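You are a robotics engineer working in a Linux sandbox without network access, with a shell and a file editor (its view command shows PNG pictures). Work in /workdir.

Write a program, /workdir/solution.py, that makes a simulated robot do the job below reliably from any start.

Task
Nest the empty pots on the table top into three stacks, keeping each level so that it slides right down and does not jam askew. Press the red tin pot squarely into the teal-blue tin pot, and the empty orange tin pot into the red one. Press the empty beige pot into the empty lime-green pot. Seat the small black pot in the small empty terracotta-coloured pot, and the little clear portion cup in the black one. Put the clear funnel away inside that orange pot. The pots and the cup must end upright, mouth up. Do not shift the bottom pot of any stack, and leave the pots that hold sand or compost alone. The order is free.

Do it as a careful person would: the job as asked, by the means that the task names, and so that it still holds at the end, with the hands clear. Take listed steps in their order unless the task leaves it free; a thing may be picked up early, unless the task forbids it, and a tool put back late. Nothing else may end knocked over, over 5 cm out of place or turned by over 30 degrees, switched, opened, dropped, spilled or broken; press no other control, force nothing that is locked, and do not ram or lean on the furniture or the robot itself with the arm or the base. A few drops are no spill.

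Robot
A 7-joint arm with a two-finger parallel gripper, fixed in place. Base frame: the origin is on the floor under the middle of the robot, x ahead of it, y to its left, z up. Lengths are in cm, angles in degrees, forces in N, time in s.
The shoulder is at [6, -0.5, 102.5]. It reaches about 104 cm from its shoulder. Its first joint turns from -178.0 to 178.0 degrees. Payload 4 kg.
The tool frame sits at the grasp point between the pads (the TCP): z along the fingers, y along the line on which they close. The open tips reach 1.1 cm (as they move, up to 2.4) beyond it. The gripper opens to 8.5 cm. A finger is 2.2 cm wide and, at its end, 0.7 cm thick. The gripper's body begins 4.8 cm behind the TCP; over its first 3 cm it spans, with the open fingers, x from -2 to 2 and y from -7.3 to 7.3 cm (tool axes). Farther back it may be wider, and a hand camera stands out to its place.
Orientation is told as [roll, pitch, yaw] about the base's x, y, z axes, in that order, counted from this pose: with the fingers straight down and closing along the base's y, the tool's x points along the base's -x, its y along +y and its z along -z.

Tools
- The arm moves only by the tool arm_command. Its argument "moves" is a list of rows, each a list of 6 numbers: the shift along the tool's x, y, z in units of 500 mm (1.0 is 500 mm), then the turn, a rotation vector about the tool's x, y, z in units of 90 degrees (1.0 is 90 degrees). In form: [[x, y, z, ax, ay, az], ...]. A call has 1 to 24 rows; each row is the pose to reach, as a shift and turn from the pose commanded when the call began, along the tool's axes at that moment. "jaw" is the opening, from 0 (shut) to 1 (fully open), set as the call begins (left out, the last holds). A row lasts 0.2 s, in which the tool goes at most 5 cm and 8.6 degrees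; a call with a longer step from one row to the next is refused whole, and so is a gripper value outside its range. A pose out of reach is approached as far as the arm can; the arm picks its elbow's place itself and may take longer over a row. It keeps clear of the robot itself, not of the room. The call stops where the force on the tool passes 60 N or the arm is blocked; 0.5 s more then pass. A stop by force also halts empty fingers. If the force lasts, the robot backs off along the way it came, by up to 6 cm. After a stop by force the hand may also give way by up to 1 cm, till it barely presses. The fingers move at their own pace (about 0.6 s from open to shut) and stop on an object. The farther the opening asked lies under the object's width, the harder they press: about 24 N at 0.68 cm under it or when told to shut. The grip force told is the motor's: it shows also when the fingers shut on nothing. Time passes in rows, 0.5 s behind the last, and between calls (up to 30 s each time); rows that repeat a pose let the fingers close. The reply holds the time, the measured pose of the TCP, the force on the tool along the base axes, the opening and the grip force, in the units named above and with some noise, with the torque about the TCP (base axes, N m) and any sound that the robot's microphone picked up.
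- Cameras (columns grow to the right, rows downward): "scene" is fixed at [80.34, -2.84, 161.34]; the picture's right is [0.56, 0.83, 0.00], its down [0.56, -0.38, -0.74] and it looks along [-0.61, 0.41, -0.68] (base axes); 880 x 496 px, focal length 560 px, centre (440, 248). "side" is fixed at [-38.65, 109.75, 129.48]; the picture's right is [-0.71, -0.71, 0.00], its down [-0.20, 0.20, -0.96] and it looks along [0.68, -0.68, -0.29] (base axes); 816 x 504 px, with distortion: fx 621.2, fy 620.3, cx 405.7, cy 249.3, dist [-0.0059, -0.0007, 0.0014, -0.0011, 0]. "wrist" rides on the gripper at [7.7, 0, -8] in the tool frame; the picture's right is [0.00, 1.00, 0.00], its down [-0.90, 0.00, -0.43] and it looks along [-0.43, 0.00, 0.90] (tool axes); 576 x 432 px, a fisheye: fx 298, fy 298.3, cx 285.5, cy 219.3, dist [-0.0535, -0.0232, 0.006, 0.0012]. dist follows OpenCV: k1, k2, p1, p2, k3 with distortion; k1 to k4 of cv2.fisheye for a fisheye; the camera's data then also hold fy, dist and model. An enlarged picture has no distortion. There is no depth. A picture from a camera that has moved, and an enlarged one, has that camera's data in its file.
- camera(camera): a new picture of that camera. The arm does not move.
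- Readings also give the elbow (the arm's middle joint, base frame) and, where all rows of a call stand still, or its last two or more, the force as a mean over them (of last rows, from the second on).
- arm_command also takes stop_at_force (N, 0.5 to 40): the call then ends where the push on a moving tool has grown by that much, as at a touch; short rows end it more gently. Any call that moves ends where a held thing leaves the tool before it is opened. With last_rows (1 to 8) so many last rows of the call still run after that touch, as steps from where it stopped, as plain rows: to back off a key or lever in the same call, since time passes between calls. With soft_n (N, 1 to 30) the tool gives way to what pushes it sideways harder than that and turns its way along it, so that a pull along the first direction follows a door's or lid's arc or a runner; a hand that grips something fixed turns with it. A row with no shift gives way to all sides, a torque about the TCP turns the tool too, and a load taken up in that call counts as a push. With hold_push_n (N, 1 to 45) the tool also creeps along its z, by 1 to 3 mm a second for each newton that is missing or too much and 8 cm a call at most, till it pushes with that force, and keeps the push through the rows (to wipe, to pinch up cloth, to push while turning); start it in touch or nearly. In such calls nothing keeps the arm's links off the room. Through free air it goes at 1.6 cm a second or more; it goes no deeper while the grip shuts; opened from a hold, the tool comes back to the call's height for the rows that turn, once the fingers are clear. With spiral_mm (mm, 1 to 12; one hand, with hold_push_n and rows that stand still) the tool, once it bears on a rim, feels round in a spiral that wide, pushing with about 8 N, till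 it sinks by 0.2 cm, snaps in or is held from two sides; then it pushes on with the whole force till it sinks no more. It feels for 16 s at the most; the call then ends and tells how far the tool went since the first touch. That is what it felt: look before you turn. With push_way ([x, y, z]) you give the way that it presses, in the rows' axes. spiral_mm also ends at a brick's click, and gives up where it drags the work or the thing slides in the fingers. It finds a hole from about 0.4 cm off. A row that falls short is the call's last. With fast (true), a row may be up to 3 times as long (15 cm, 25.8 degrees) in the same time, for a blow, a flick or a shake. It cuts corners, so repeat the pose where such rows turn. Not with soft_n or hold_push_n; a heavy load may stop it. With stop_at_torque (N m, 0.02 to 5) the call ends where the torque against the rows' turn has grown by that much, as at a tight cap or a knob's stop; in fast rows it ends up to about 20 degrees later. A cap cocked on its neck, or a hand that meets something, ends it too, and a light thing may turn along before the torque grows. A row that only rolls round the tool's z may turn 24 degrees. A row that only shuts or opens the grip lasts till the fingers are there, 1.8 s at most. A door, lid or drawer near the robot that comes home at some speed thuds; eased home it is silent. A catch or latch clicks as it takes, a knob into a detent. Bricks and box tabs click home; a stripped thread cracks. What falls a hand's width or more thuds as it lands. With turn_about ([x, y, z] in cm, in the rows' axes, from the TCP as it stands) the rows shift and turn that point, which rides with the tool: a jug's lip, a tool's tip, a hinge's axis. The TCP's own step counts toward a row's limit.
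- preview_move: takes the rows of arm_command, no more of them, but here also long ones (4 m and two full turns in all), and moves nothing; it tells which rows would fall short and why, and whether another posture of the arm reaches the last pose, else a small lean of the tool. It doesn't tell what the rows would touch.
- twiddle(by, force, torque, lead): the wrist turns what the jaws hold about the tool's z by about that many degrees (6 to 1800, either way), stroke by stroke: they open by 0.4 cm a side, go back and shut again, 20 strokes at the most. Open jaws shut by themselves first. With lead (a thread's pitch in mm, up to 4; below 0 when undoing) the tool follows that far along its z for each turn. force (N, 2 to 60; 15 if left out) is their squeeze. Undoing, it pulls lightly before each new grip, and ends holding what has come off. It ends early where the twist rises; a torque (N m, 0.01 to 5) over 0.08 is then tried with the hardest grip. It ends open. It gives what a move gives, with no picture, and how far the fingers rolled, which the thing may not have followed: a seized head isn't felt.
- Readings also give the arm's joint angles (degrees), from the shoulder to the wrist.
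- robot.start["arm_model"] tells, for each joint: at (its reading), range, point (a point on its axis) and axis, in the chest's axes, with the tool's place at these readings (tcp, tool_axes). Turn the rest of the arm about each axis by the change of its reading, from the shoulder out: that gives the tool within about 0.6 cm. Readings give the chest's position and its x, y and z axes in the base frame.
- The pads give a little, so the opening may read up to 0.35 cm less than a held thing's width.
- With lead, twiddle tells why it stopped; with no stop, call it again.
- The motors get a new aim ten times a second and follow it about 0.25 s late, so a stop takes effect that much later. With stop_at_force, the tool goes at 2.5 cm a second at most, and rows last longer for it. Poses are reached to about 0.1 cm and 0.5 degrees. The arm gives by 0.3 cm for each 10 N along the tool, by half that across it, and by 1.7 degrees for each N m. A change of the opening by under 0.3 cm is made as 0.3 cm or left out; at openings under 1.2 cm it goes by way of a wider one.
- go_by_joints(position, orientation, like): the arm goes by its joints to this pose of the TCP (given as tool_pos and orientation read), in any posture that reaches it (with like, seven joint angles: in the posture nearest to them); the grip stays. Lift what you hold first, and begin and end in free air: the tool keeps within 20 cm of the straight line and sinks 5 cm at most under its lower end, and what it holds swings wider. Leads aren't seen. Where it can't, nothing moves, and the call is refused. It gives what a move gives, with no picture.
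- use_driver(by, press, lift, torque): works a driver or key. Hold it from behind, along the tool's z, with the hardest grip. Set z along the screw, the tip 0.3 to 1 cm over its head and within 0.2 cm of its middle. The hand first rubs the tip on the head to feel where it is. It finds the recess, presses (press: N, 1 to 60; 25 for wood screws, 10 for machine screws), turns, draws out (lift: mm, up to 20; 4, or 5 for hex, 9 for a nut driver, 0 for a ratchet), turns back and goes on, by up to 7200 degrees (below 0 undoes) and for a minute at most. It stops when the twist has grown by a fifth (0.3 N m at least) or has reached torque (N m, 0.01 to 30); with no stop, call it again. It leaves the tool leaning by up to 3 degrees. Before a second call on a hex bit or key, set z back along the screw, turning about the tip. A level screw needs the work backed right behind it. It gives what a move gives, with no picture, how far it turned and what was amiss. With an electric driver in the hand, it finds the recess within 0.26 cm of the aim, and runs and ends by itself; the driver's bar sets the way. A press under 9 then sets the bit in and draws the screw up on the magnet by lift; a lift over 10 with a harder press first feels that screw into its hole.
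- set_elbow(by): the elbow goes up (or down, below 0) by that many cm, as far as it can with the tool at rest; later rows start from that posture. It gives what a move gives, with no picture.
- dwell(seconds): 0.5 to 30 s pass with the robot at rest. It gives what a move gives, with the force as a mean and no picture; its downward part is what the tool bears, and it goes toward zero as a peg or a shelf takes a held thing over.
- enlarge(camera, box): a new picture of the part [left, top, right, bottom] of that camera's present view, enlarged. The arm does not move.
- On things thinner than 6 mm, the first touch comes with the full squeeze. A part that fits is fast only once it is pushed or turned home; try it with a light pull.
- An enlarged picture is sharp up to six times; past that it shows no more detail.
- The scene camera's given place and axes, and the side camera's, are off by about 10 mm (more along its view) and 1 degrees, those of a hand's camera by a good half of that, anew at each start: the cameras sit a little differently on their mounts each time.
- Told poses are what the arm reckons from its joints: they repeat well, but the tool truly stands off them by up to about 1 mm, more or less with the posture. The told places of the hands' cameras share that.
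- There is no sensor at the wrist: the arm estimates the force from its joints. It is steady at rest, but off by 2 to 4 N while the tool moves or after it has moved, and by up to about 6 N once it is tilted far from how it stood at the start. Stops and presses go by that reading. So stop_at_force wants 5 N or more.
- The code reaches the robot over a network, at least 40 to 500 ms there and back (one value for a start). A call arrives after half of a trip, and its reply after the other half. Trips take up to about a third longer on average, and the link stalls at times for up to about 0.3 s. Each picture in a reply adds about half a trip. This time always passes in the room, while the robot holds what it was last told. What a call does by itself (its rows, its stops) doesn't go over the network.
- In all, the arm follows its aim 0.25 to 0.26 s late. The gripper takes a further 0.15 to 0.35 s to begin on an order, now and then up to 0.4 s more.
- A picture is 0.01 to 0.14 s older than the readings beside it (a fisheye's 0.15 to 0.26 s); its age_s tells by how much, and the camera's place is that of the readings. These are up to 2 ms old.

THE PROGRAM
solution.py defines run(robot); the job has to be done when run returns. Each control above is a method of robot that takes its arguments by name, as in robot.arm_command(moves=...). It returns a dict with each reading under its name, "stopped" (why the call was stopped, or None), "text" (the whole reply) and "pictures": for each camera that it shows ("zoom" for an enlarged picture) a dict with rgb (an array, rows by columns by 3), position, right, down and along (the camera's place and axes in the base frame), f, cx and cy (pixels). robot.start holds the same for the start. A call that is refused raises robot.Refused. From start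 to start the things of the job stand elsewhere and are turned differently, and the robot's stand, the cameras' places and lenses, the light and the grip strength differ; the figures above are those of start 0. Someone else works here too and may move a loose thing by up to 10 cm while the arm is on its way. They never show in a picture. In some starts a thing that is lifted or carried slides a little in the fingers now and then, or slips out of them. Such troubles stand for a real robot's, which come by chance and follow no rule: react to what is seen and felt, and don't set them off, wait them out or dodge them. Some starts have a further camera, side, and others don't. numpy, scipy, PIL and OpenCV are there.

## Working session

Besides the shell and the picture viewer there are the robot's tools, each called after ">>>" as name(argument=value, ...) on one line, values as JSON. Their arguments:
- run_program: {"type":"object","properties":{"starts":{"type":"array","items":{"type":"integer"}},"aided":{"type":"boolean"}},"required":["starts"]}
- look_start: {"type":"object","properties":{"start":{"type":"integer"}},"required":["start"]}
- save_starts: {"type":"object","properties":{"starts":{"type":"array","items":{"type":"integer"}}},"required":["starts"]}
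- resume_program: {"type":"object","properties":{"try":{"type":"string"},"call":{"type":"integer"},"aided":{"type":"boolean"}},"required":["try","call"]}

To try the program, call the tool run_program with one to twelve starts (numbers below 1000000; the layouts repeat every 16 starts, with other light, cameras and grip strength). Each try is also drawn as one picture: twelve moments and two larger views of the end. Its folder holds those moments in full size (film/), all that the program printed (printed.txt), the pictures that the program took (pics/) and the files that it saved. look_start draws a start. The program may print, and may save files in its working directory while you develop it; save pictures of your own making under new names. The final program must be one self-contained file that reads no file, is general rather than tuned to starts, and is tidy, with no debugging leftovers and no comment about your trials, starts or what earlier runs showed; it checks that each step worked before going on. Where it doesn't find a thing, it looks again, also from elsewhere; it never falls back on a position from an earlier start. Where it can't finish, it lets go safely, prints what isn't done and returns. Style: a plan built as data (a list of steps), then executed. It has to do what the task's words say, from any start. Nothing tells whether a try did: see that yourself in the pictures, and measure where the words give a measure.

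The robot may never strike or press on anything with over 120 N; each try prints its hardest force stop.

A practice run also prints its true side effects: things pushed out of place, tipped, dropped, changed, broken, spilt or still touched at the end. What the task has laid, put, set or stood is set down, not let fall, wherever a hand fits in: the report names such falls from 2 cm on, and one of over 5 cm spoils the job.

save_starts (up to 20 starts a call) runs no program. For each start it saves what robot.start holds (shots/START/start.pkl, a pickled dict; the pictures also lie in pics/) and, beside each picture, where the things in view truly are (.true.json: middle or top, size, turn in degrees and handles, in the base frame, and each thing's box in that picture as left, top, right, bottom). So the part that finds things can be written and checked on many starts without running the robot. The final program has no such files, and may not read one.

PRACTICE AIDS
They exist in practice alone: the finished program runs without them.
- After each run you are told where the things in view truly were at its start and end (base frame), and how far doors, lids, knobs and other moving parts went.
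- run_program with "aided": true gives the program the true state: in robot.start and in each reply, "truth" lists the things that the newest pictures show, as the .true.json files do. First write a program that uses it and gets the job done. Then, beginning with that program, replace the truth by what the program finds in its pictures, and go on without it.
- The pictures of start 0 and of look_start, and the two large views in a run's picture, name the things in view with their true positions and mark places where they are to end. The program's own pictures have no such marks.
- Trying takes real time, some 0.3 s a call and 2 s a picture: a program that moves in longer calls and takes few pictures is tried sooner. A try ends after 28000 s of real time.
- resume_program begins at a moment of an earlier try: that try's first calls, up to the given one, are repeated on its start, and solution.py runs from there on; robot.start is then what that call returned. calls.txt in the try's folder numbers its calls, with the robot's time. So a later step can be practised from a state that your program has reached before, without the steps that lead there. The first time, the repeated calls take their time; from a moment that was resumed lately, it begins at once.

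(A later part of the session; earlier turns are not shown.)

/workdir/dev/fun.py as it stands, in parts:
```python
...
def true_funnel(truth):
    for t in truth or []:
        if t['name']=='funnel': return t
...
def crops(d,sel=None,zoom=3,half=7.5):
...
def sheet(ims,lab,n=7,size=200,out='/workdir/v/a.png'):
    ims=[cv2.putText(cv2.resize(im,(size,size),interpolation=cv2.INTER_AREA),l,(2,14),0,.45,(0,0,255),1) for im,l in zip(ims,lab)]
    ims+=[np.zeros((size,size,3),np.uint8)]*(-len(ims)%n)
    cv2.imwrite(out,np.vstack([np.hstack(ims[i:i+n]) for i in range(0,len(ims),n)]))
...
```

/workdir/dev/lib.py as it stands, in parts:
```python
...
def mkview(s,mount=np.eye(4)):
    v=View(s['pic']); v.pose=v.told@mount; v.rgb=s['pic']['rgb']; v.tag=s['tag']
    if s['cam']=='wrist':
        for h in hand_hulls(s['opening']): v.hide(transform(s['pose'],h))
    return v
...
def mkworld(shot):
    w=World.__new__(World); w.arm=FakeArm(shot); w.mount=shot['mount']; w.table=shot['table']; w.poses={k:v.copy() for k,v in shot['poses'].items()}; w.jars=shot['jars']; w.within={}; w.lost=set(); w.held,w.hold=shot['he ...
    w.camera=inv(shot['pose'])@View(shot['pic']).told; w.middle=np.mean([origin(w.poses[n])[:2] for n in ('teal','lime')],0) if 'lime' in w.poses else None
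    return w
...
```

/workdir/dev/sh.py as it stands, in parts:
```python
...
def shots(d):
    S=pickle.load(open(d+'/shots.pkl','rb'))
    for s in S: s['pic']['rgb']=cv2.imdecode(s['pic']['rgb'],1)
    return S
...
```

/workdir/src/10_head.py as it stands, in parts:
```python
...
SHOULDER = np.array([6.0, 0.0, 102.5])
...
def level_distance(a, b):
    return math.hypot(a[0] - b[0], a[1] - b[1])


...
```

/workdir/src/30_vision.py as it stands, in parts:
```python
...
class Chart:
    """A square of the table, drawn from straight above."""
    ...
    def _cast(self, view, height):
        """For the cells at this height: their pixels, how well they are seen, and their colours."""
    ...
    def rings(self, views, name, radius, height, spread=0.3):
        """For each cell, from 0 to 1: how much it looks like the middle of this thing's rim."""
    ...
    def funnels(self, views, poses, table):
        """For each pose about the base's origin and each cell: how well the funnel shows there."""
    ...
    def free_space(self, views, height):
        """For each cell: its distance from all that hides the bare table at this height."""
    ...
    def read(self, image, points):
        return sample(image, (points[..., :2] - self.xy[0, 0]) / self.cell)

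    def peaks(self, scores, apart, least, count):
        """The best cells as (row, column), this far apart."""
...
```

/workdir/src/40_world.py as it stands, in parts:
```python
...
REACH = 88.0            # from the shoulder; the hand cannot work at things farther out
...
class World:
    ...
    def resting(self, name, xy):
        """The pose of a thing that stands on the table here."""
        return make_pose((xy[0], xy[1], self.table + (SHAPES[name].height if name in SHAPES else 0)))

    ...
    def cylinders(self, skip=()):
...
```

```bash
cd /workdir && cat dev/lib.py dev/fun.py dev/wrap.py dev/sum.sh dev/ed.py; ls runs | tail -30; df -h . | tail -1
```

```text
import glob,sys,time
sys.path.insert(0,'/workdir/dev')
from data import *
for _f in sorted(glob.glob('/workdir/src/*.py')): exec(compile(open(_f).read(),_f,'exec'))
np.set_printoptions(precision=2,suppress=True,linewidth=200)
def mkview(s,mount=np.eye(4)):
    v=View(s['pic']); v.pose=v.told@mount; v.rgb=s['pic']['rgb']; v.tag=s['tag']
    if s['cam']=='wrist':
        for h in hand_hulls(s['opening']): v.hide(transform(s['pose'],h))
    return v
def draw(v,items,zoom=1,gamma=1,mask=True):
    im=(255*(v.rgb[...,::-1]/255.)**gamma).astype(np.uint8); im=cv2.resize(im,None,fx=zoom,fy=zoom,interpolation=cv2.INTER_CUBIC)
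    if mask:
        c,_=cv2.findContours(cv2.resize(v.clear,None,fx=zoom,fy=zoom).astype(np.uint8),cv2.RETR_LIST,cv2.CHAIN_APPROX_NONE); cv2.drawContours(im,c,-1,(255,255,0),1)
    for name,pose in items:
        t=Trace(v,name,pose,.05)
        for sg,col in ((1,(255,0,255)),(-1,(0,160,0))):
            for p in (t.uv+t.normals*t.scale*sg*t.line.half_width[:,None])[0][t.visible[0]]:
                cv2.circle(im,tuple((((p+.5)*zoom-.5)*8).astype(int).tolist()),8,col,-1,cv2.LINE_AA,3)
    return im
class FakeArm:
    def __init__(s,shot): s.pose=shot['pose']; s.opening=shot['opening']
def mkworld(shot):
    w=World.__new__(World); w.arm=FakeArm(shot); w.mount=shot['mount']; w.table=shot['table']; w.poses={k:v.copy() for k,v in shot['poses'].items()}; w.jars=shot['jars']; w.within={}; w.lost=set(); w.held,w.hold=shot['held']; w.overview=[]
    w.camera=inv(shot['pose'])@View(shot['pic']).told; w.middle=np.mean([origin(w.poses[n])[:2] for n in ('teal','lime')],0) if 'lime' in w.poses else None
    return w
def mkjob(shot):
    j=Job.__new__(Job); j.world=mkworld(shot); j.arm=j.world.arm; return j
exec(open('/workdir/dev/lib.py').read())
def true_funnel(truth):
    for t in truth or []:
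        if t['name']=='funnel': return t
def funnel_pose(t):
    c=np.array(t['centre'],float)
    if t['tilt']>170: return make_pose(c-4*UP)
    if abs(t['tilt']-71)<3:
        return None
def crops(d,sel=None,zoom=3,half=7.5):
    S=shots(d); ims=[]; lab=[]; last=None
    for i,s in enumerate(S):
        t=true_funnel(s['truth'])
        if t is None or (sel and i not in sel): continue
        v=mkview(s,s['mount']); c=np.array(t['centre']); uv=v.project(c); r=int(half*v.pixels_per_cm(c))
        if not(0<uv[0]<576 and 0<uv[1]<432): continue
        im=cv2.getRectSubPix(np.ascontiguousarray(v.rgb[...,::-1]),(2*r,2*r),tuple(uv.tolist()))
        ims.append(cv2.resize(im,(240,240),interpolation=cv2.INTER_CUBIC)); lab.append(f"{i} d{norm(v.eye-c):.0f} a{angle_between(v.eye-c,UP):.0f} t{t['tilt']}")
    return ims,lab
def lying_truth(t):
    yaw=t['yaw']+52; axis=heading(yaw)*cos(19)-UP*sin(19)
    return make_pose(np.array(t['centre'])-4*axis,tool_axes(heading(yaw+90),axis))
def load(d):
    S=shots(d); w=mkworld(S[-1]); m=S[-1]['mount']
    over=[mkview(s,m) for s in S if 'sweep' in s['tag']][-9:]
    close=[mkview(s,m) for s in S if s['tag'].startswith('funnel')]
    other=[mkview(s,m) for s in S if s['tag'].startswith('look_at')]
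    w.overview=over
    T=lying_truth([true_funnel(s['truth']) for s in S if true_funnel(s['truth'])][0])
    return w,over,close,other,T
DS=sorted(glob.glob('/workdir/runs/02[23]*'))
def sheet(ims,lab,n=7,size=200,out='/workdir/v/a.png'):
    ims=[cv2.putText(cv2.resize(im,(size,size),interpolation=cv2.INTER_AREA),l,(2,14),0,.45,(0,0,255),1) for im,l in zip(ims,lab)]
    ims+=[np.zeros((size,size,3),np.uint8)]*(-len(ims)%n)
    cv2.imwrite(out,np.vstack([np.hstack(ims[i:i+n]) for i in range(0,len(ims),n)]))
def crop_at(s,c,half,items=(),size=300):
    v=mkview(s,s['mount']); uv=v.project(c); r=int(half*v.pixels_per_cm(c)); z=3
    im=draw(v,items,z,mask=False)
    return cv2.resize(cv2.getRectSubPix(im,(2*r*z,2*r*z),tuple((uv*z).tolist())),(size,size),interpolation=cv2.INTER_AREA)


# ---- dev wrapper
import pickle,time,traceback
_L=open('log.txt','w'); _J=open('joints.txt','w')
def log(*a): print(*[np.round(x,2).tolist() if isinstance(x,(np.ndarray,float,np.floating)) else x for x in a],file=_L,flush=True)
KIND={'teal':('tin',13.2),'red':('tin',13.4),'orange':('tin',13.2),'lime':('fibre',11.0),'beige':('fibre',10.6),'terracotta':('spare',6.2),'black':('spare',6.2),'cup':('portion',4.2),'funnel':('funnel',None)}
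SHOTS=[]; TAG=['start']; ST={}
def true_of(name,pose,truth=None):
    truth=truth or ST['truth']
    if truth is None: return ''
    c=transform(pose,UP*(-SHAPES[name].height/2 if name in SHAPES else 4.0))
    T=[t for t in truth if t['name'].startswith(KIND[name][0]) and KIND[name][1] in (None,t['size'][2])]
    if not T: return '(no truth)'
    t=min(T,key=lambda t:norm(t['centre']-c))
    return f"err {np.round(c-t['centre'],2).tolist()} tilt {tilt(pose):.1f}/{t['tilt']}"
def wrapm(cls,meth,after=None,before=None):
    f=getattr(cls,meth)
    def g(self,*a,**k):
        TAG.append(meth+':'+','.join(x if isinstance(x,str) else x.thing for x in a if isinstance(x,(str,Step))))
        if before: before(self,*a,**k)
        try: r=f(self,*a,**k)
        finally: TAG.pop()
        if after: after(self,r,*a,**k)
        return r
    setattr(cls,meth,g); return g
def ind(): return f"{ST['time']:6.1f} #{len(SHOTS)-1:<3d}"+' '*len(TAG)
class Spy:
    def __init__(s,robot): s.r=robot; s.start=robot.start; s.Refused=robot.Refused; ST.update(truth=robot.start.get('truth'),time=0)
    def __getattr__(s,k):
        f=getattr(s.r,k)
        def g(**kw):
            r=f(**kw); ST['truth']=r.get('truth'); ST['time']=r.get('time',ST['time'])
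            if k=='camera':
                w=ST['world']; p=r['pictures']['wrist']
                SHOTS.append(dict(tag='/'.join(TAG[1:]),cam='wrist',pose=w.arm.pose,opening=w.arm.opening,truth=r.get('truth'),mount=w.mount,table=w.table,poses=dict(w.poses),held=(w.held,w.hold),jars=list(w.jars),pic={k:(cv2.imencode('.png',v)[1] if k=='rgb' else v) for k,v in p.items()}))
            elif 'time:' in r['text']:
                if k!='dwell':
                    P=ST['world'].arm.__class__.pose.fget(type('X',(),{'reading':r})); wr,el,ro=posture(P[None])
                    print(ST['time'],k,kw.get('by',''),'j',r['joint angles'],'az',round(azimuth(wr[0]-SHOULDER)),'off',np.round(r['elbow']-el[0],1).tolist(),'room',round(ro[0],1),file=_J,flush=True)
                pre=r['text'][:r['text'].index('time:')].strip(); post=[r[k] for k in r if 'sound' in k or 'heard' in k]
                if post or r['stopped'] or (pre and 'changed by as much' not in pre): log(ind(),'!!',k,pre[:130],post or '',r['contact_force'])
            return r
        return g
def _fitlog(self,r,name,*a,**k): ST['fit']=r
wrapm(World,'match',lambda s,r,*a,**k: ST.setdefault('m',[]).append(r[0]))
wrapm(World,'track',lambda s,r,n,v: log(ind(),'track',n,len(v),r,np.array(ST['m'][:1]+sorted(ST['m'][1:])[::-1][:3]),origin(s.poses[n]),true_of(n,s.poses[n])),lambda *a: ST.update(m=[]))
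wrapm(World,'fit_nested',lambda s,r,n,v,p: log(ind(),'nested',n,len(v),r[0],'shift',origin(r[1])-origin(p),true_of(n,r[1])))
wrapm(World,'measure_held',lambda s,r,v: log(ind(),'held',support([v],s.held,s.arm.pose@s.hold)[0],origin(s.hold)-origin(ST['hold']),pose_gap(s.hold,ST['hold'])[1],true_of(s.held,s.arm.pose@s.hold)),lambda s,v: ST.update(hold=s.hold))
wrapm(World,'find_within',lambda s,r,n,t,seat: log(ind(),'within',n,r,np.array(ST['m'][-2:]),'rise',s.poses[n][2,3]-s.poses[t][2,3],'off',level_distance(origin(s.poses[n]),origin(s.poses[t])),true_of(n,s.poses[n])))
wrapm(World,'level',lambda s,r,*a: log(ind(),'level',*r))
wrapm(World,'calibrate',lambda s,r,v: log(ind(),'calibrate',len(v),'table',s.table,'mount',origin(s.mount),Rotation.from_matrix(s.mount[:3,:3]).as_rotvec(degrees=True),*[f"\n           {n} {np.round(origin(p),2).tolist()} {true_of(n,p)}" for n,p in s.poses.items() if len(v)>9]))
wrapm(World,'find_jars',lambda s,r: log(ind(),'jars',np.array(s.jars)))
wrapm(World,'candidates',lambda s,r,n,v,m,h: h>20 and n not in POTS and log(ind(),'spots',n,np.array([origin(p) for p in r])))
for m in ('locate','seek','inspect','sweep','find_table','look_at'): wrapm(World,m,None,(lambda m:lambda s,*a,**k: m in('locate','sweep') and log(ind(),m,*a))(m))
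def _pose(s,r,poses,scores,why):
    i=np.argmax((poses==r).all((1,2))); log(ind(),'pose',why,'score',scores[i],'of',int(np.isfinite(scores).sum()),'at',origin(r),'tilt',180-tilt(r))
wrapm(Job,'best_pose',_pose)
def _state(tag):
    def f(s,*a,**k):
        arm=getattr(s,'arm',s); w=ST['world']; l=arm.reading
        log(ind(),tag,'z',l['tool_pos'][2],'F',l['contact_force'],'w',l['gripper_width'],l['finger_force'],true_of(w.held,arm.pose@w.hold) if w.held else '')
    return f
for m in ('grasp','take','carry_to','lower'): wrapm(Job,m,_state(m))
_arr=Arm._arrive
def _arrive(s,poses,*a,**k):
    try: return _arr(s,poses,*a,**k)
    except StepFailed:
        g=poses[-1]; log(ind(),'SHORT',np.array(pose_gap(s.pose,g)),'goal',origin(g),'x',g[:3,0],'z',g[:3,2],'room',posture(g[None])[2],'j',s.reading['joint angles'],'elbow',s.reading['elbow'],posture(g[None])[1],s.reading['text'][:200].replace('\n',' ')); raise
Arm._arrive=_arrive
wrapm(Room,'route',lambda s,r,a,b: r is None and log(ind(),'NOROUTE',origin(a),a[:3,2],origin(b),b[:3,2],*s.margins([a,b])))
wrapm(Arm,'press_down',_state('pressed'))
wrapm(Arm,'set_jaw',lambda s,r,w: 'let_go' in TAG[-1] and _state('opened')(s)); wrapm(Job,'let_go')
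for m in ('hover_over','sees_target','right_funnel','put_back'): wrapm(Job,m)
wrapm(Job,'recover',None,lambda s,st: log(ind(),'RECOVER',traceback.format_exc().strip().splitlines()[-1]))
wrapm(Job,'carry_out',lambda s,r,st: log(ind(),'==>',r,'cpu',round(time.process_time())),lambda s,st: log(ind(),'== STEP',st.text))
_init=World.__init__
def _i(s,*a): _init(s,*a); ST['world']=s
World.__init__=_i
_run=run
def run(robot):
    try: _run(Spy(robot))
    except Exception: log(traceback.format_exc()); print(traceback.format_exc()[-300:])
    pickle.dump(SHOTS,open('shots.pkl','wb'))
#!/bin/bash
# short digest of a run
for d in /workdir/runs/$1*; do echo "### $(basename $d)"; grep "RECOVER\|Traceback\|Error\|thud\|NOROUTE\|SHORT\|False\|leaves\|left the" $d/log.txt | cut -c1-150 | sed 's/<run_path>.StepFailed://; s/  */ /g' | head -${2:-12}; done
def sub(p,*pairs):
    s=open(p).read()
    for a,b in zip(pairs[::2],pairs[1::2]):
        assert a in s,(p,a); s=s.replace(a,b)
    open(p,'w').write(s)
def between(p,a,b,new):
    s=open(p).read(); i=s.index(a); j=s.index(b,i) if b else len(s); open(p,'w').write(s[:i]+new+s[j:])
H,A,V,W,J=('/workdir/src/'+n for n in ('10_head.py','20_arm.py','30_vision.py','40_world.py','50_job.py'))
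020_start9
021_start20
021_start21
021_start22
021_start24
021_start26
021_start28
021_start3
021_start31
022_start11
022_start22
023_start19
023_start20
023_start21
023_start24
023_start26
023_start28
023_start31
023_start33
024_start34
024_start37
024_start39
024_start42
025_start34
026_start34
026_start37
026_start39
026_start44
026_start45
026_start46
/dev/vda        252G  4.0G   78G   5% /
```

```bash
cd /workdir && grep -n -A45 "STEP put the funnel" runs/026_start45/log.txt | cut -c1-170 | head -60; echo; grep -n -A40 "STEP put the funnel" runs/026_start34/log.txt | cut -c1-170 | head -50; ls runs/026_start34 runs/026_start34/film
```

```text
101: 462.1 #46    == STEP put the funnel away in the orange pot
102- 462.1 #46     locate funnel
103- 462.1 #46      spots funnel [[27.28, 49.27, 88.03], [54.43, 11.7, 88.03], [42.18, 63.23, 88.03], [25.75, 20.85, 88.03]]
104- 479.1 #48       track funnel 2 True [0.26] [27.73, 49.35, 88.03] err [-0.03, -0.11, 0.12] tilt 109.0/71
105- 479.1 #48      sweep
106- 523.0 #57        pose to take it score 4.34 of 3 at [27.06, 49.7, 88.62] tilt 24.0
107- 531.7 #58        track funnel 1 True [0.26] [27.69, 49.36, 88.03] err [-0.06, -0.08, 0.12] tilt 109.0/71
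108- 540.3 #58      grasp z 88.63 F [1.0, 0.3, 1.4] w 5.51 15.5 
109- 542.5 #58     take z 95.65 F [1.1, -0.7, 1.0] w 5.51 15.1 err [0.02, -0.02, 0.16] tilt 109.0/71
110- 542.5 #58     pose to set it down score 17.96 of 143 at [46.77, 31.28, 87.64] tilt 52.0
111- 557.7 #58     lower z 87.65 F [1.4, -0.4, 1.8] w 5.51 15.1 err [0.09, -0.16, 0.02] tilt 33.2/146
112- 559.6 #58      opened z 87.63 F [1.4, -0.4, 1.6] w 7.6 0.0 err [-3.11, 4.02, 1.12] tilt 32.9/180
113- 562.0 #58     locate funnel
114- 582.9 #60      track funnel 2 False [0.05, 0.07, 0.05, 0.02] [47.13, 30.95, 85.14] err [-0.77, 2.05, 0.14] tilt 0.0/180
115- 589.0 #61      track funnel 3 False [0.06, 0.06, 0.06, 0.04] [47.13, 30.95, 85.14] err [-0.77, 2.05, 0.14] tilt 0.0/180
116- 598.0 #62      track funnel 4 False [0.04, 0.06, 0.05, 0.02] [47.13, 30.95, 85.14] err [-0.77, 2.05, 0.14] tilt 0.0/180
117- 598.0 #62      sweep
118- 639.5 #71      spots funnel [[73.11, 32.56, 88.03], [15.39, 31.05, 88.03], [83.31, 38.56, 88.03], [5.28, 28.47, 88.03]]
119- 660.2 #73       track funnel 2 False [0.04, 0.1, 0.1, 0.03] [73.11, 32.56, 88.03] err [28.11, 6.09, -2.28] tilt 109.0/180
120- 665.9 #74       track funnel 3 False [0.05, 0.13, 0.1, 0.02] [73.11, 32.56, 88.03] err [28.11, 6.09, -2.28] tilt 109.0/180
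121- 674.3 #75       track funnel 4 False [0.06, 0.04, 0.03, 0.02] [73.11, 32.56, 88.03] err [28.11, 6.09, -2.28] tilt 109.0/180
122- 683.3 #76        NOROUTE [24.31, 18.2, 101.31] [-0.47, 0.61, -0.63] [-0.91, 18.35, 98.54] [0.65, 0.6, -0.47] [4.82, 3.83] [4.81, 7.63]
123- 683.3 #76        NOROUTE [24.31, 18.2, 101.31] [-0.47, 0.61, -0.63] [-2.22, 12.79, 105.31] [0.63, 0.54, -0.56] [4.82, 9.75] [4.81, 1.12]
124- 683.3 #76        NOROUTE [24.31, 18.2, 101.31] [-0.47, 0.61, -0.63] [6.92, 12.9, 98.54] [0.26, 0.84, -0.47] [4.82, 3.83] [4.81, 3.14]
125- 683.3 #76        NOROUTE [24.31, 18.2, 101.31] [-0.47, 0.61, -0.63] [-1.67, 10.96, 103.86] [0.6, 0.65, -0.47] [4.82, 9.15] [4.81, 0.49]
126- 703.2 #78       track funnel 2 False [-0.01, 0.14, 0.09, 0.09] [83.31, 38.56, 88.03] err [38.31, 12.09, -2.28] tilt 109.0/180
127- 713.0 #79       track funnel 3 False [-0.01, 0.08, 0.06, 0.03] [83.31, 38.56, 88.03] err [38.31, 12.09, -2.28] tilt 109.0/180
128- 721.8 #80       track funnel 4 False [0.02, 0.07, 0.06, 0.06] [83.31, 38.56, 88.03] err [38.31, 12.09, -2.28] tilt 109.0/180
129- 721.8 #80     RECOVER <run_path>.StepFailed: the funnel is not to be seen
130- 733.6 #81    within funnel False [0.06, 0.06] rise -19.94 off 17.47 err [-0.77, 2.05, 0.14] tilt 0.0/180
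131- 733.6 #81     locate funnel
132- 750.0 #83      track funnel 2 False [0.04, 0.08, 0.07, 0.06] [47.13, 30.95, 85.14] err [-0.77, 2.05, 0.14] tilt 0.0/180
133- 763.2 #84      track funnel 3 False [0.04, 0.08, 0.06, 0.06] [47.13, 30.95, 85.14] err [-0.77, 2.05, 0.14] tilt 0.0/180
134- 784.1 #85      track funnel 4 False [0.06, 0.06, 0.04, 0.01] [47.13, 30.95, 85.14] err [-0.77, 2.05, 0.14] tilt 0.0/180
135- 784.1 #85      sweep
136- 834.7 #94      spots funnel [[5.79, 56.85, 88.03], [21.21, 71.64, 88.03], [61.86, 54.97, 88.03], [41.86, 62.67, 88.03]]
137- 854.9 #96       track funnel 2 False [0.01, 0.06, 0.05, 0.03] [5.79, 56.85, 88.03] err [-45.66, 26.65, -2.28] tilt 109.0/180
138- 865.6 #97       track funnel 3 False [0.01, 0.06, 0.03, 0.03] [5.79, 56.85, 88.03] err [-45.66, 26.65, -2.28] tilt 109.0/180
139- 880.9 #98       track funnel 4 False [0.01, 0.04, 0.03, 0.01] [5.79, 56.85, 88.03] err [-45.66, 26.65, -2.28] tilt 109.0/180
140- 901.0 #100      track funnel 2 False [0.05, 0.06, 0.01, 0.01] [21.21, 71.64, 88.03] err [-26.04, 46.46, -2.28] tilt 109.0/180
141- 916.6 #101      track funnel 3 False [0.05, 0.06, 0.02, 0.01] [21.21, 71.64, 88.03] err [-26.04, 46.46, -2.28] tilt 109.0/180
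142- 932.6 #102      track funnel 4 False [0.05, 0.08, 0.06, 0.05] [21.21, 71.64, 88.03] err [-26.04, 46.46, -2.28] tilt 109.0/180
143- 947.7 #104      track funnel 2 False [0.04, 0.04, 0.03, 0.03] [61.86, 54.97, 88.03] err [17.23, 27.96, -2.28] tilt 109.0/180
144- 953.5 #105      track funnel 3 False [0.03, 0.04, 0.03, 0.02] [61.86, 54.97, 88.03] err [17.23, 27.96, -2.28] tilt 109.0/180
145- 967.1 #106      track funnel 4 False [0.02, 0.05, 0.04, 0.01] [61.86, 54.97, 88.03] err [17.23, 27.96, -2.28] tilt 109.0/180
146- 967.1 #106    RECOVER <run_path>.StepFailed: the funnel is not to be seen
--
185:1312.0 #152   == STEP put the funnel away in the orange pot
186-1320.9 #153   within funnel False [0.03, 0.04] rise -19.94 off 17.47 err [-0.77, 2.05, 0.14] tilt 0.0/180
187-1320.9 #153    locate funnel
188-1340.3 #155     track funnel 2 False [0.05, 0.05, 0.05, 0.01] [47.13, 30.95, 85.14] err [-0.77, 2.05, 0.14] tilt 0.0/180
189-1347.0 #156     track funnel 3 False [0.03, 0.06, 0.05, 0.02] [47.13, 30.95, 85.14] err [-0.77, 2.05, 0.14] tilt 0.0/180
190-1357.0 #157     track funnel 4 False [0.03, 0.05, 0.04, 0.02] [47.13, 30.95, 85.14] err [-0.77, 2.05, 0.14] tilt 0.0/180
191-1357.0 #157     sweep
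192-1400.9 #166     spots funnel [[21.21, 71.64, 88.03], [5.79, 56.85, 88.03], [61.86, 54.97, 88.03], [42.18, 63.23, 88.03]]
193-1421.2 #168      track funnel 2 False [0.04, 0.08, 0.03, 0.02] [21.21, 71.64, 88.03] err [-26.04, 46.46, -2.28] tilt 109.0/180
194-1436.6 #169      track funnel 3 False [0.05, 0.06, 0.05, 0.01] [21.21, 71.64, 88.03] err [-26.04, 46.46, -2.28] tilt 109.0/180
195-1453.2 #170      track funnel 4 False [0.04, 0.07, 0.07, 0.05] [21.21, 71.64, 88.03] err [-26.04, 46.46, -2.28] tilt 109.0/180
196-1469.6 #172      track funnel 2 False [0.0, 0.04, 0.04, 0.04] [5.79, 56.85, 88.03] err [-45.66, 26.65, -2.28] tilt 109.0/180
197-1474.5 #173      track funnel 3 False [-0.0, 0.04, 0.04, 0.02] [5.79, 56.85, 88.03] err [-45.66, 26.65, -2.28] tilt 109.0/180

101: 490.0 #45    == STEP put the funnel away in the orange pot
102- 490.0 #45     locate funnel
103- 490.0 #45      spots funnel [[23.64, 53.24, 88.02], [42.39, 48.3, 88.02], [39.51, 59.01, 88.02], [7.03, 61.79, 85.13]]
104- 509.5 #47       track funnel 2 True [0.15, 0.17, 0.03, 0.01] [24.15, 53.12, 88.02] err [-0.09, 0.2, 0.12] tilt 109.0/71
105- 509.5 #47      sweep
106- 561.4 #56        pose to take it score 4.34 of 3 at [23.48, 53.48, 88.61] tilt 24.0
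107- 569.1 #57        track funnel 1 False [0.15] [24.15, 53.12, 88.02] err [-0.09, 0.2, 0.12] tilt 109.0/71
108- 569.1 #57         locate funnel
109- 587.9 #59          track funnel 2 True [0.21, 0.22, 0.03, 0.01] [24.1, 53.1, 88.02] err [-0.13, 0.2, 0.12] tilt 109.0/71
110- 587.9 #59        pose to take it score 4.3 of 3 at [23.44, 53.46, 88.61] tilt 24.0
111- 603.9 #60        track funnel 1 False [0.15] [24.1, 53.1, 88.02] err [-0.13, 0.2, 0.12] tilt 109.0/71
112- 613.2 #60      grasp z 88.65 F [-1.8, 1.0, 1.7] w 5.56 29.3 
113- 615.7 #60     take z 95.6 F [-1.6, -0.2, -0.4] w 5.56 29.0 err [-0.12, 0.12, 0.1] tilt 109.1/71
114- 615.7 #60     pose to set it down score 17.96 of 126 at [53.09, 39.31, 87.64] tilt 52.0
115- 633.0 #60      !! arm_command   [1.2, 1.0, 4.0]
116- 633.0 #60     lower z 88.06 F [1.2, 1.0, 4.0] w 5.56 29.4 err [0.09, 0.11, 0.25] tilt 32.9/147
117- 635.4 #60      opened z 88.04 F [1.1, 1.2, 2.5] w 7.64 0.0 err [-1.32, 1.79, 1.13] tilt 32.9/171
118- 637.9 #60     locate funnel
119- 664.8 #62      track funnel 2 False [0.1, 0.08, 0.05, 0.01] [53.22, 38.92, 85.13] err [-0.78, -1.18, -0.27] tilt 0.0/171
120- 671.9 #63      track funnel 3 False [0.11, 0.04, 0.02, 0.01] [53.22, 38.92, 85.13] err [-0.78, -1.18, -0.27] tilt 0.0/171
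121- 680.3 #64      track funnel 4 False [0.11, 0.05, 0.05, 0.01] [53.22, 38.92, 85.13] err [-0.78, -1.18, -0.27] tilt 0.0/171
122- 680.3 #64      sweep
123- 730.3 #73      spots funnel [[50.12, 44.85, 88.02], [58.1, 37.83, 88.02], [33.09, 58.8, 88.02], [22.06, 25.18, 88.02]]
124- 755.4 #75       track funnel 2 False [0.04, 0.07, 0.04, 0.03] [50.12, 44.85, 88.02] err [-0.61, 2.86, -2.68] tilt 109.0/171
125- 763.0 #76       track funnel 3 False [0.05, 0.07, 0.05, 0.04] [50.12, 44.85, 88.02] err [-0.61, 2.86, -2.68] tilt 109.0/171
126- 782.0 #77       track funnel 4 False [0.05, 0.05, 0.04, 0.03] [50.12, 44.85, 88.02] err [-0.61, 2.86, -2.68] tilt 109.0/171
127- 805.2 #79       track funnel 2 False [0.0, 0.06, 0.06, 0.05] [58.1, 37.83, 88.02] err [1.67, 0.63, -2.68] tilt 109.0/171
128- 817.4 #80       track funnel 3 False [-0.0, 0.07, 0.05, 0.03] [58.1, 37.83, 88.02] err [1.67, 0.63, -2.68] tilt 109.0/171
129- 827.9 #81       track funnel 4 False [-0.0, 0.08, 0.05, 0.02] [58.1, 37.83, 88.02] err [1.67, 0.63, -2.68] tilt 109.0/171
130- 847.5 #83       track funnel 2 False [0.02, 0.08, 0.07, 0.06] [33.09, 58.8, 88.02] err [-21.57, 22.43, -2.68] tilt 109.0/171
131- 862.0 #84       track funnel 3 False [0.05, 0.08, 0.08, 0.05] [33.09, 58.8, 88.02] err [-21.57, 22.43, -2.68] tilt 109.0/171
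132- 862.0 #84        NOROUTE [24.26, 59.97, 99.45] [0.58, 0.11, -0.81] [39.45, 55.9, 99.41] [-0.45, 0.38, -0.81] [3.83, 2.6] [5.71, 4.8]
133- 862.0 #84        NOROUTE [24.26, 59.97, 99.45] [0.58, 0.11, -0.81] [41.32, 55.45, 97.94] [-0.56, 0.41, -0.72] [3.83, 2.45] [5.71, 1.05]
134- 862.0 #84        NOROUTE [24.26, 59.97, 99.45] [0.58, 0.11, -0.81] [39.23, 56.62, 99.81] [-0.46, 0.27, -0.85] [3.83, 4.93] [5.71, 1.4]
135- 862.0 #84        NOROUTE [24.26, 59.97, 99.45] [0.58, 0.11, -0.81] [37.67, 58.26, 100.96] [-0.33, 0.23, -0.92] [3.83, 4.31] [5.71, 1.6]
136- 862.0 #84     RECOVER <run_path>.StepFailed: the funnel is not to be seen
137- 878.9 #84      NOROUTE [24.26, 59.97, 99.45] [0.58, 0.11, -0.81] [21.92, 35.76, 118.94] [0.26, -0.15, -0.95] [3.85, 12.46] [5.69, 4.46]
138- 888.9 #85    within funnel False [0.08, 0.05] rise -19.76 off 27.57 err [-0.78, -1.18, -0.27] tilt 0.0/171
139- 888.9 #85     locate funnel
140- 910.8 #87      track funnel 2 False [0.09, 0.04, 0.02, 0.01] [53.22, 38.92, 85.13] err [-0.78, -1.18, -0.27] tilt 0.0/171
141- 918.8 #88      track funnel 3 False [0.11, 0.04, 0.03, 0.01] [53.22, 38.92, 85.13] err [-0.78, -1.18, -0.27] tilt 0.0/171
--
198:1627.1 #156   == STEP put the funnel away in the orange pot
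199-1633.6 #157   within funnel False [0.08, 0.06] rise -19.76 off 27.57 err [-0.78, -1.18, -0.27] tilt 0.0/171
200-1633.6 #157    locate funnel
201-1654.9 #159     track funnel 2 False [0.08, 0.1, 0.06, 0.03] [53.22, 38.92, 85.13] err [-0.78, -1.18, -0.27] tilt 0.0/171
202-1672.5 #160     track funnel 3 False [0.08, 0.09, 0.08, 0.06] [53.22, 38.92, 85.13] err [-0.78, -1.18, -0.27] tilt 0.0/171
203-1683.2 #161     track funnel 4 False [0.08, 0.09, 0.08, 0.06] [53.22, 38.92, 85.13] err [-0.78, -1.18, -0.27] tilt 0.0/171
204-1683.2 #161     sweep
205-1736.7 #170     spots funnel [[57.8, 38.13, 88.02], [14.38, 26.88, 88.02], [49.63, 68.38, 88.02], [23.22, 50.73, 88.02]]
runs/026_start34:
calls.txt
film
film.png
joints.txt
log.txt
pics
printed.txt
shots.pkl
solution.py

runs/026_start34/film:
00_0s.png
01_51s.png
02_146s.png
03_241s.png
04_373s.png
05_581s.png
06_889s.png
07_1108s.png
08_1370s.png
09_1692s.png
10_2330s.png
11_2663s.png
```

```bash
cd /workdir && cat > dev/s1.py <<'E'
exec(open('/workdir/dev/fun.py').read())
ims=[];lab=[]
for d in sorted(glob.glob('runs/026*')):
    i,l=crops(d,sel=range(58,70),half=6.5)
    k=[j for j in range(len(l)) if float(l[j].split('t')[-1])>160][:5]
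    ims+=[i[j] for j in k]; lab+=[d[-2:]+' '+l[j] for j in k]
    ims+=[np.zeros((240,240,3),np.uint8)]*(5-len(k)); lab+=['']*(5-len(k))
sheet(ims,lab,5,240)
E
python3 dev/s1.py
```

```text
(no output)
```

View /workdir/v/a.png

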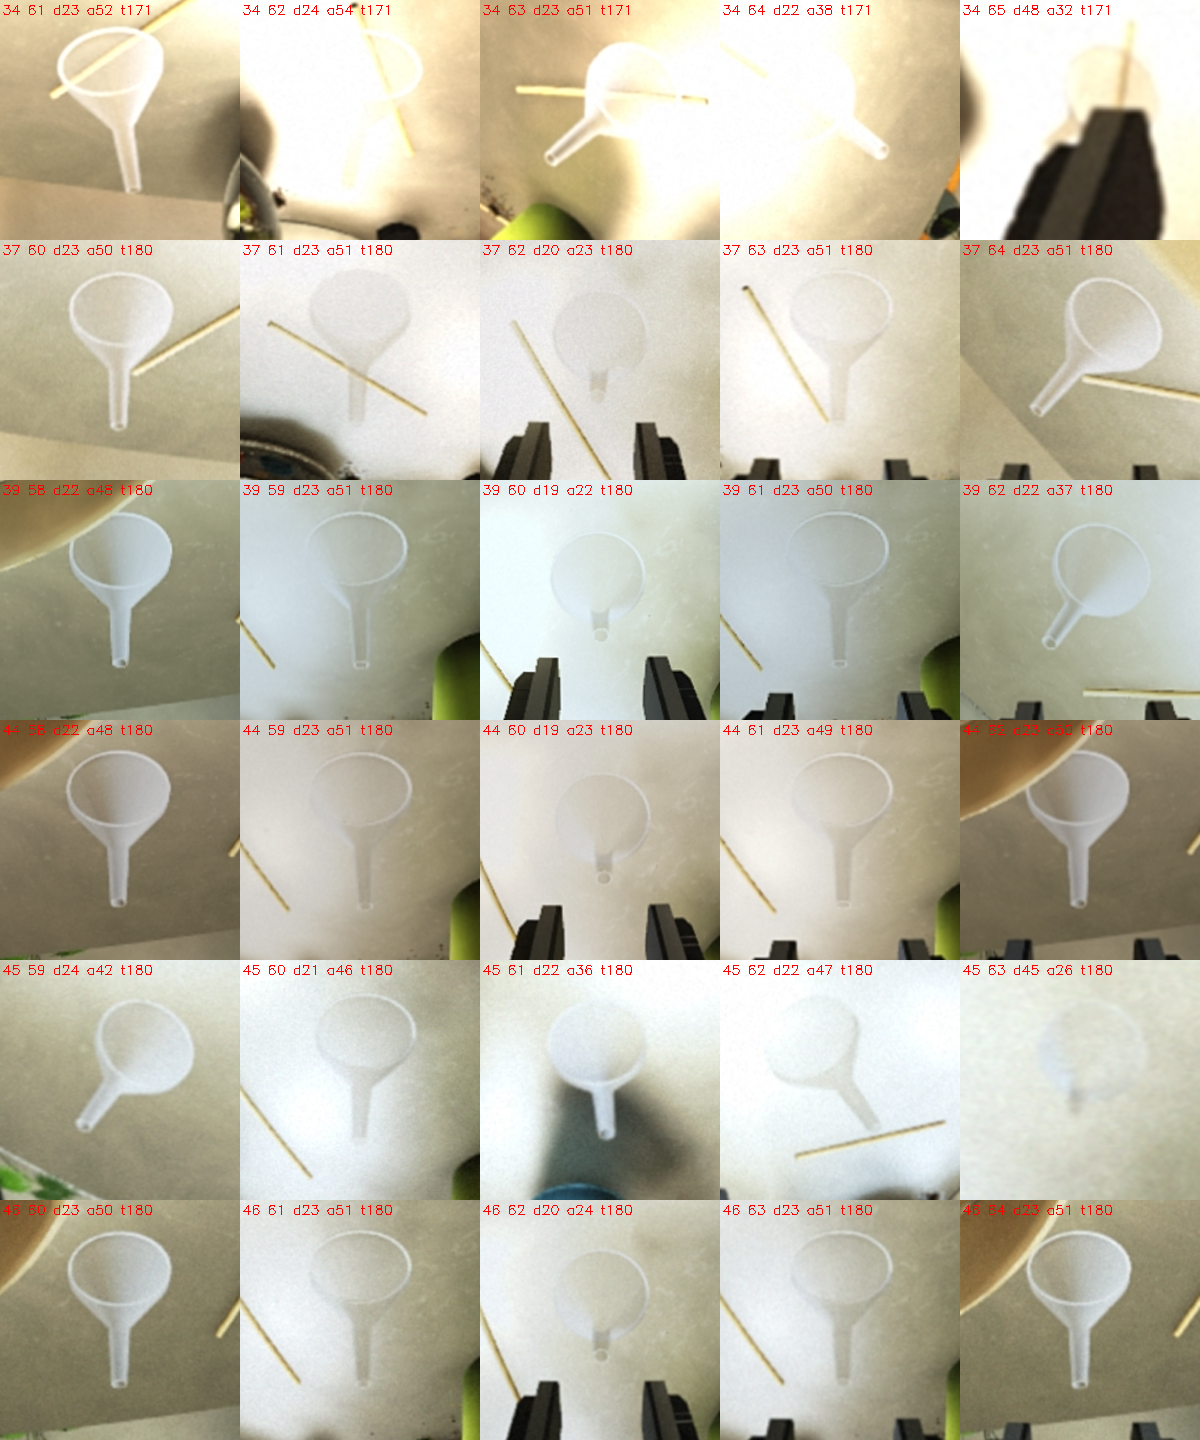

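```bash
cd /workdir && cat > dev/s2.py <<'E'
exec(open('/workdir/dev/fun.py').read())
for d in ['runs/026_start34','runs/026_start45','runs/024_start37','runs/024_start42']:
    S=shots(d); m=S[-1]['mount']
    idx=[i for i,s in enumerate(S) if 'sweep' in s['tag'] and true_funnel(s['truth']) and true_funnel(s['truth'])['tilt']>160]
    allsw=[i for i,s in enumerate(S) if 'sweep' in s['tag']]
    groups=[]; 
    for i in allsw:
        if groups and groups[-1][-1]==i-1 and len(groups[-1])<9: groups[-1].append(i)
        else: groups.append([i])
    for g in [g for g in groups if set(g)&set(idx)][:3]:
        w=mkworld(S[g[-1]]); views=[mkview(S[i],m) for i in g]
        T=np.array(true_funnel(S[[i for i in g if i in idx][0]]['truth'])['centre'])
        chart=Chart(w.middle,55,0.3)
        mask=(norm(chart.xy-SHOULDER[:2],axis=2)<REACH)*1.0
        for x,y,r,_ in w.cylinders(skip={'funnel'}): mask*=norm(chart.xy-(x,y),axis=2)>r+1
        for lab,sc in (('yellow',chart.funnels(views,[w.resting('funnel',(0,0))],w.table)[0]),('rings',chart.rings(views,'funnel',2.95,w.table+.2,0.2))):
            P=chart.peaks(sc*mask,4,0.01,8)
            print(d[-11:],g[0],lab,[(round(float(sc[p]),2),'*' if level_distance(chart.xy[p],T)<1.5 else '') for p in P])
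E
python3 dev/s2.py
```

```text
026_start34 65 yellow [(0.24, ''), (0.24, ''), (0.19, ''), (0.18, ''), (0.18, ''), (0.18, ''), (0.17, ''), (0.16, '')]
026_start34 65 rings [(0.3, ''), (0.27, ''), (0.27, ''), (0.25, ''), (0.22, ''), (0.21, ''), (0.21, ''), (0.2, '*')]
026_start34 90 yellow [(0.27, ''), (0.23, ''), (0.21, ''), (0.2, ''), (0.19, ''), (0.18, ''), (0.18, ''), (0.17, '')]
026_start34 90 rings [(0.31, ''), (0.3, ''), (0.29, ''), (0.27, ''), (0.26, ''), (0.22, '*'), (0.22, ''), (0.21, '')]
026_start34 113 yellow [(0.25, ''), (0.23, ''), (0.19, ''), (0.19, ''), (0.18, ''), (0.18, ''), (0.18, ''), (0.17, '')]
026_start34 113 rings [(0.46, ''), (0.38, ''), (0.3, ''), (0.28, ''), (0.24, ''), (0.24, ''), (0.22, '*'), (0.22, '')]
026_start45 63 yellow [(0.31, ''), (0.3, ''), (0.26, ''), (0.24, ''), (0.23, ''), (0.22, ''), (0.22, ''), (0.21, '')]
026_start45 63 rings [(0.35, '*'), (0.3, ''), (0.27, ''), (0.25, ''), (0.22, ''), (0.2, ''), (0.2, ''), (0.19, '')]
026_start45 86 yellow [(0.28, ''), (0.28, ''), (0.27, ''), (0.24, ''), (0.24, ''), (0.23, ''), (0.22, ''), (0.21, '')]
026_start45 86 rings [(0.37, '*'), (0.29, ''), (0.26, ''), (0.24, ''), (0.22, ''), (0.22, ''), (0.21, ''), (0.2, '')]
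026_start45 112 yellow [(0.31, ''), (0.29, ''), (0.26, ''), (0.26, ''), (0.25, ''), (0.24, ''), (0.23, ''), (0.22, '')]
026_start45 112 rings [(0.37, '*'), (0.29, ''), (0.23, ''), (0.23, ''), (0.23, ''), (0.23, ''), (0.21, ''), (0.2, '')]
024_start37 80 yellow [(0.31, ''), (0.28, ''), (0.28, ''), (0.27, ''), (0.25, ''), (0.24, ''), (0.24, ''), (0.22, '')]
024_start37 80 rings [(0.36, ''), (0.35, ''), (0.33, ''), (0.28, ''), (0.27, ''), (0.26, ''), (0.26, ''), (0.24, '')]
024_start37 111 yellow [(0.3, ''), (0.29, ''), (0.26, ''), (0.25, ''), (0.24, ''), (0.24, ''), (0.23, ''), (0.23, '')]
024_start37 111 rings [(0.36, ''), (0.35, ''), (0.32, ''), (0.3, ''), (0.27, ''), (0.27, ''), (0.27, ''), (0.26, '')]
024_start37 142 yellow [(0.3, ''), (0.26, ''), (0.25, ''), (0.23, ''), (0.23, ''), (0.22, ''), (0.22, ''), (0.21, '')]
024_start37 142 rings [(0.36, ''), (0.31, ''), (0.28, ''), (0.26, ''), (0.26, ''), (0.25, ''), (0.24, ''), (0.24, '')]
024_start42 85 yellow [(0.3, ''), (0.27, ''), (0.24, ''), (0.23, ''), (0.23, ''), (0.22, ''), (0.21, ''), (0.21, '')]
024_start42 85 rings [(0.3, ''), (0.29, ''), (0.28, ''), (0.26, ''), (0.23, ''), (0.22, ''), (0.22, ''), (0.21, '')]
024_start42 116 yellow [(0.28, ''), (0.27, ''), (0.26, ''), (0.25, ''), (0.23, ''), (0.22, ''), (0.22, ''), (0.22, '')]
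024_start42 116 rings [(0.31, ''), (0.3, ''), (0.27, ''), (0.26, ''), (0.25, ''), (0.23, ''), (0.23, ''), (0.22, '')]
024_start42 147 yellow [(0.28, ''), (0.25, ''), (0.24, ''), (0.24, ''), (0.24, ''), (0.23, ''), (0.23, ''), (0.21, '')]
024_start42 147 rings [(0.31, ''), (0.3, ''), (0.29, ''), (0.25, ''), (0.25, ''), (0.24, ''), (0.23, ''), (0.22, '')]
```

```bash
cd /workdir && cat > dev/s3.py <<'E'
exec(open('/workdir/dev/fun.py').read())
rows=[]
for d in ['runs/026_start34','runs/026_start45','runs/026_start39']:
    S=shots(d); m=S[-1]['mount']
    g=[i for i,s in enumerate(S) if 'right_funnel' in s['tag'] and 'sweep' in s['tag']][:9]
    w=mkworld(S[g[-1]]); views=[mkview(S[i],m) for i in g]
    chart=Chart(w.middle,45,0.2)
    tot=0;wt=0;ridge=0
    for v in views:
        uv,seen,lab=chart._cast(v,w.table)
        k=(seen>0.3)*cv2.remap(v.pale,uv,None,cv2.INTER_NEAREST)
        tot=tot+lab*k[...,None]; wt=wt+k
    im=cv2.cvtColor((tot/(wt[...,None]+1e-3)).astype(np.float32),cv2.COLOR_Lab2BGR)
    sp=Chart(w.middle,45,0.3).free_space(views,w.table)
    rows.append(np.vstack([(im*255).astype(np.uint8),cv2.resize(cv2.cvtColor(np.clip(sp*25,0,255).astype(np.uint8),cv2.COLOR_GRAY2BGR),im.shape[1::-1])]))
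    print([ (t['name'],t['centre'],t['size']) for t in S[0]['truth'] if 'stick' in t['name'] or 'label' in t['name']])
cv2.imwrite('v/a.png',np.hstack(rows))
print(sorted({t['name'] for s in S for t in s['truth'] or []}))
E
python3 dev/s3.py
```

```text
[('planting stick', [26.8, 56.7, 85.2], [15.2, 0.5, 0.5])]
[('planting stick', [55.7, 39.2, 85.2], [15.2, 0.5, 0.5]), ('planting stick', [30.3, 53.2, 85.2], [15.2, 0.5, 0.5]), ('planting stick', [28.9, 15.6, 85.2], [15.2, 0.5, 0.5])]
[('planting stick', [55.7, 39.2, 85.2], [15.2, 0.5, 0.5]), ('planting stick', [28.9, 15.6, 85.2], [15.2, 0.5, 0.5])]
['cork stopper', 'creeping fig plant', 'fibre plant pot', 'funnel', 'moss clump', 'moss scrap', 'pebble', 'planting stick', 'portion cup', 'spare nursery pot', 'stray moss clump', 'terrarium', 'tin plant pot']
```

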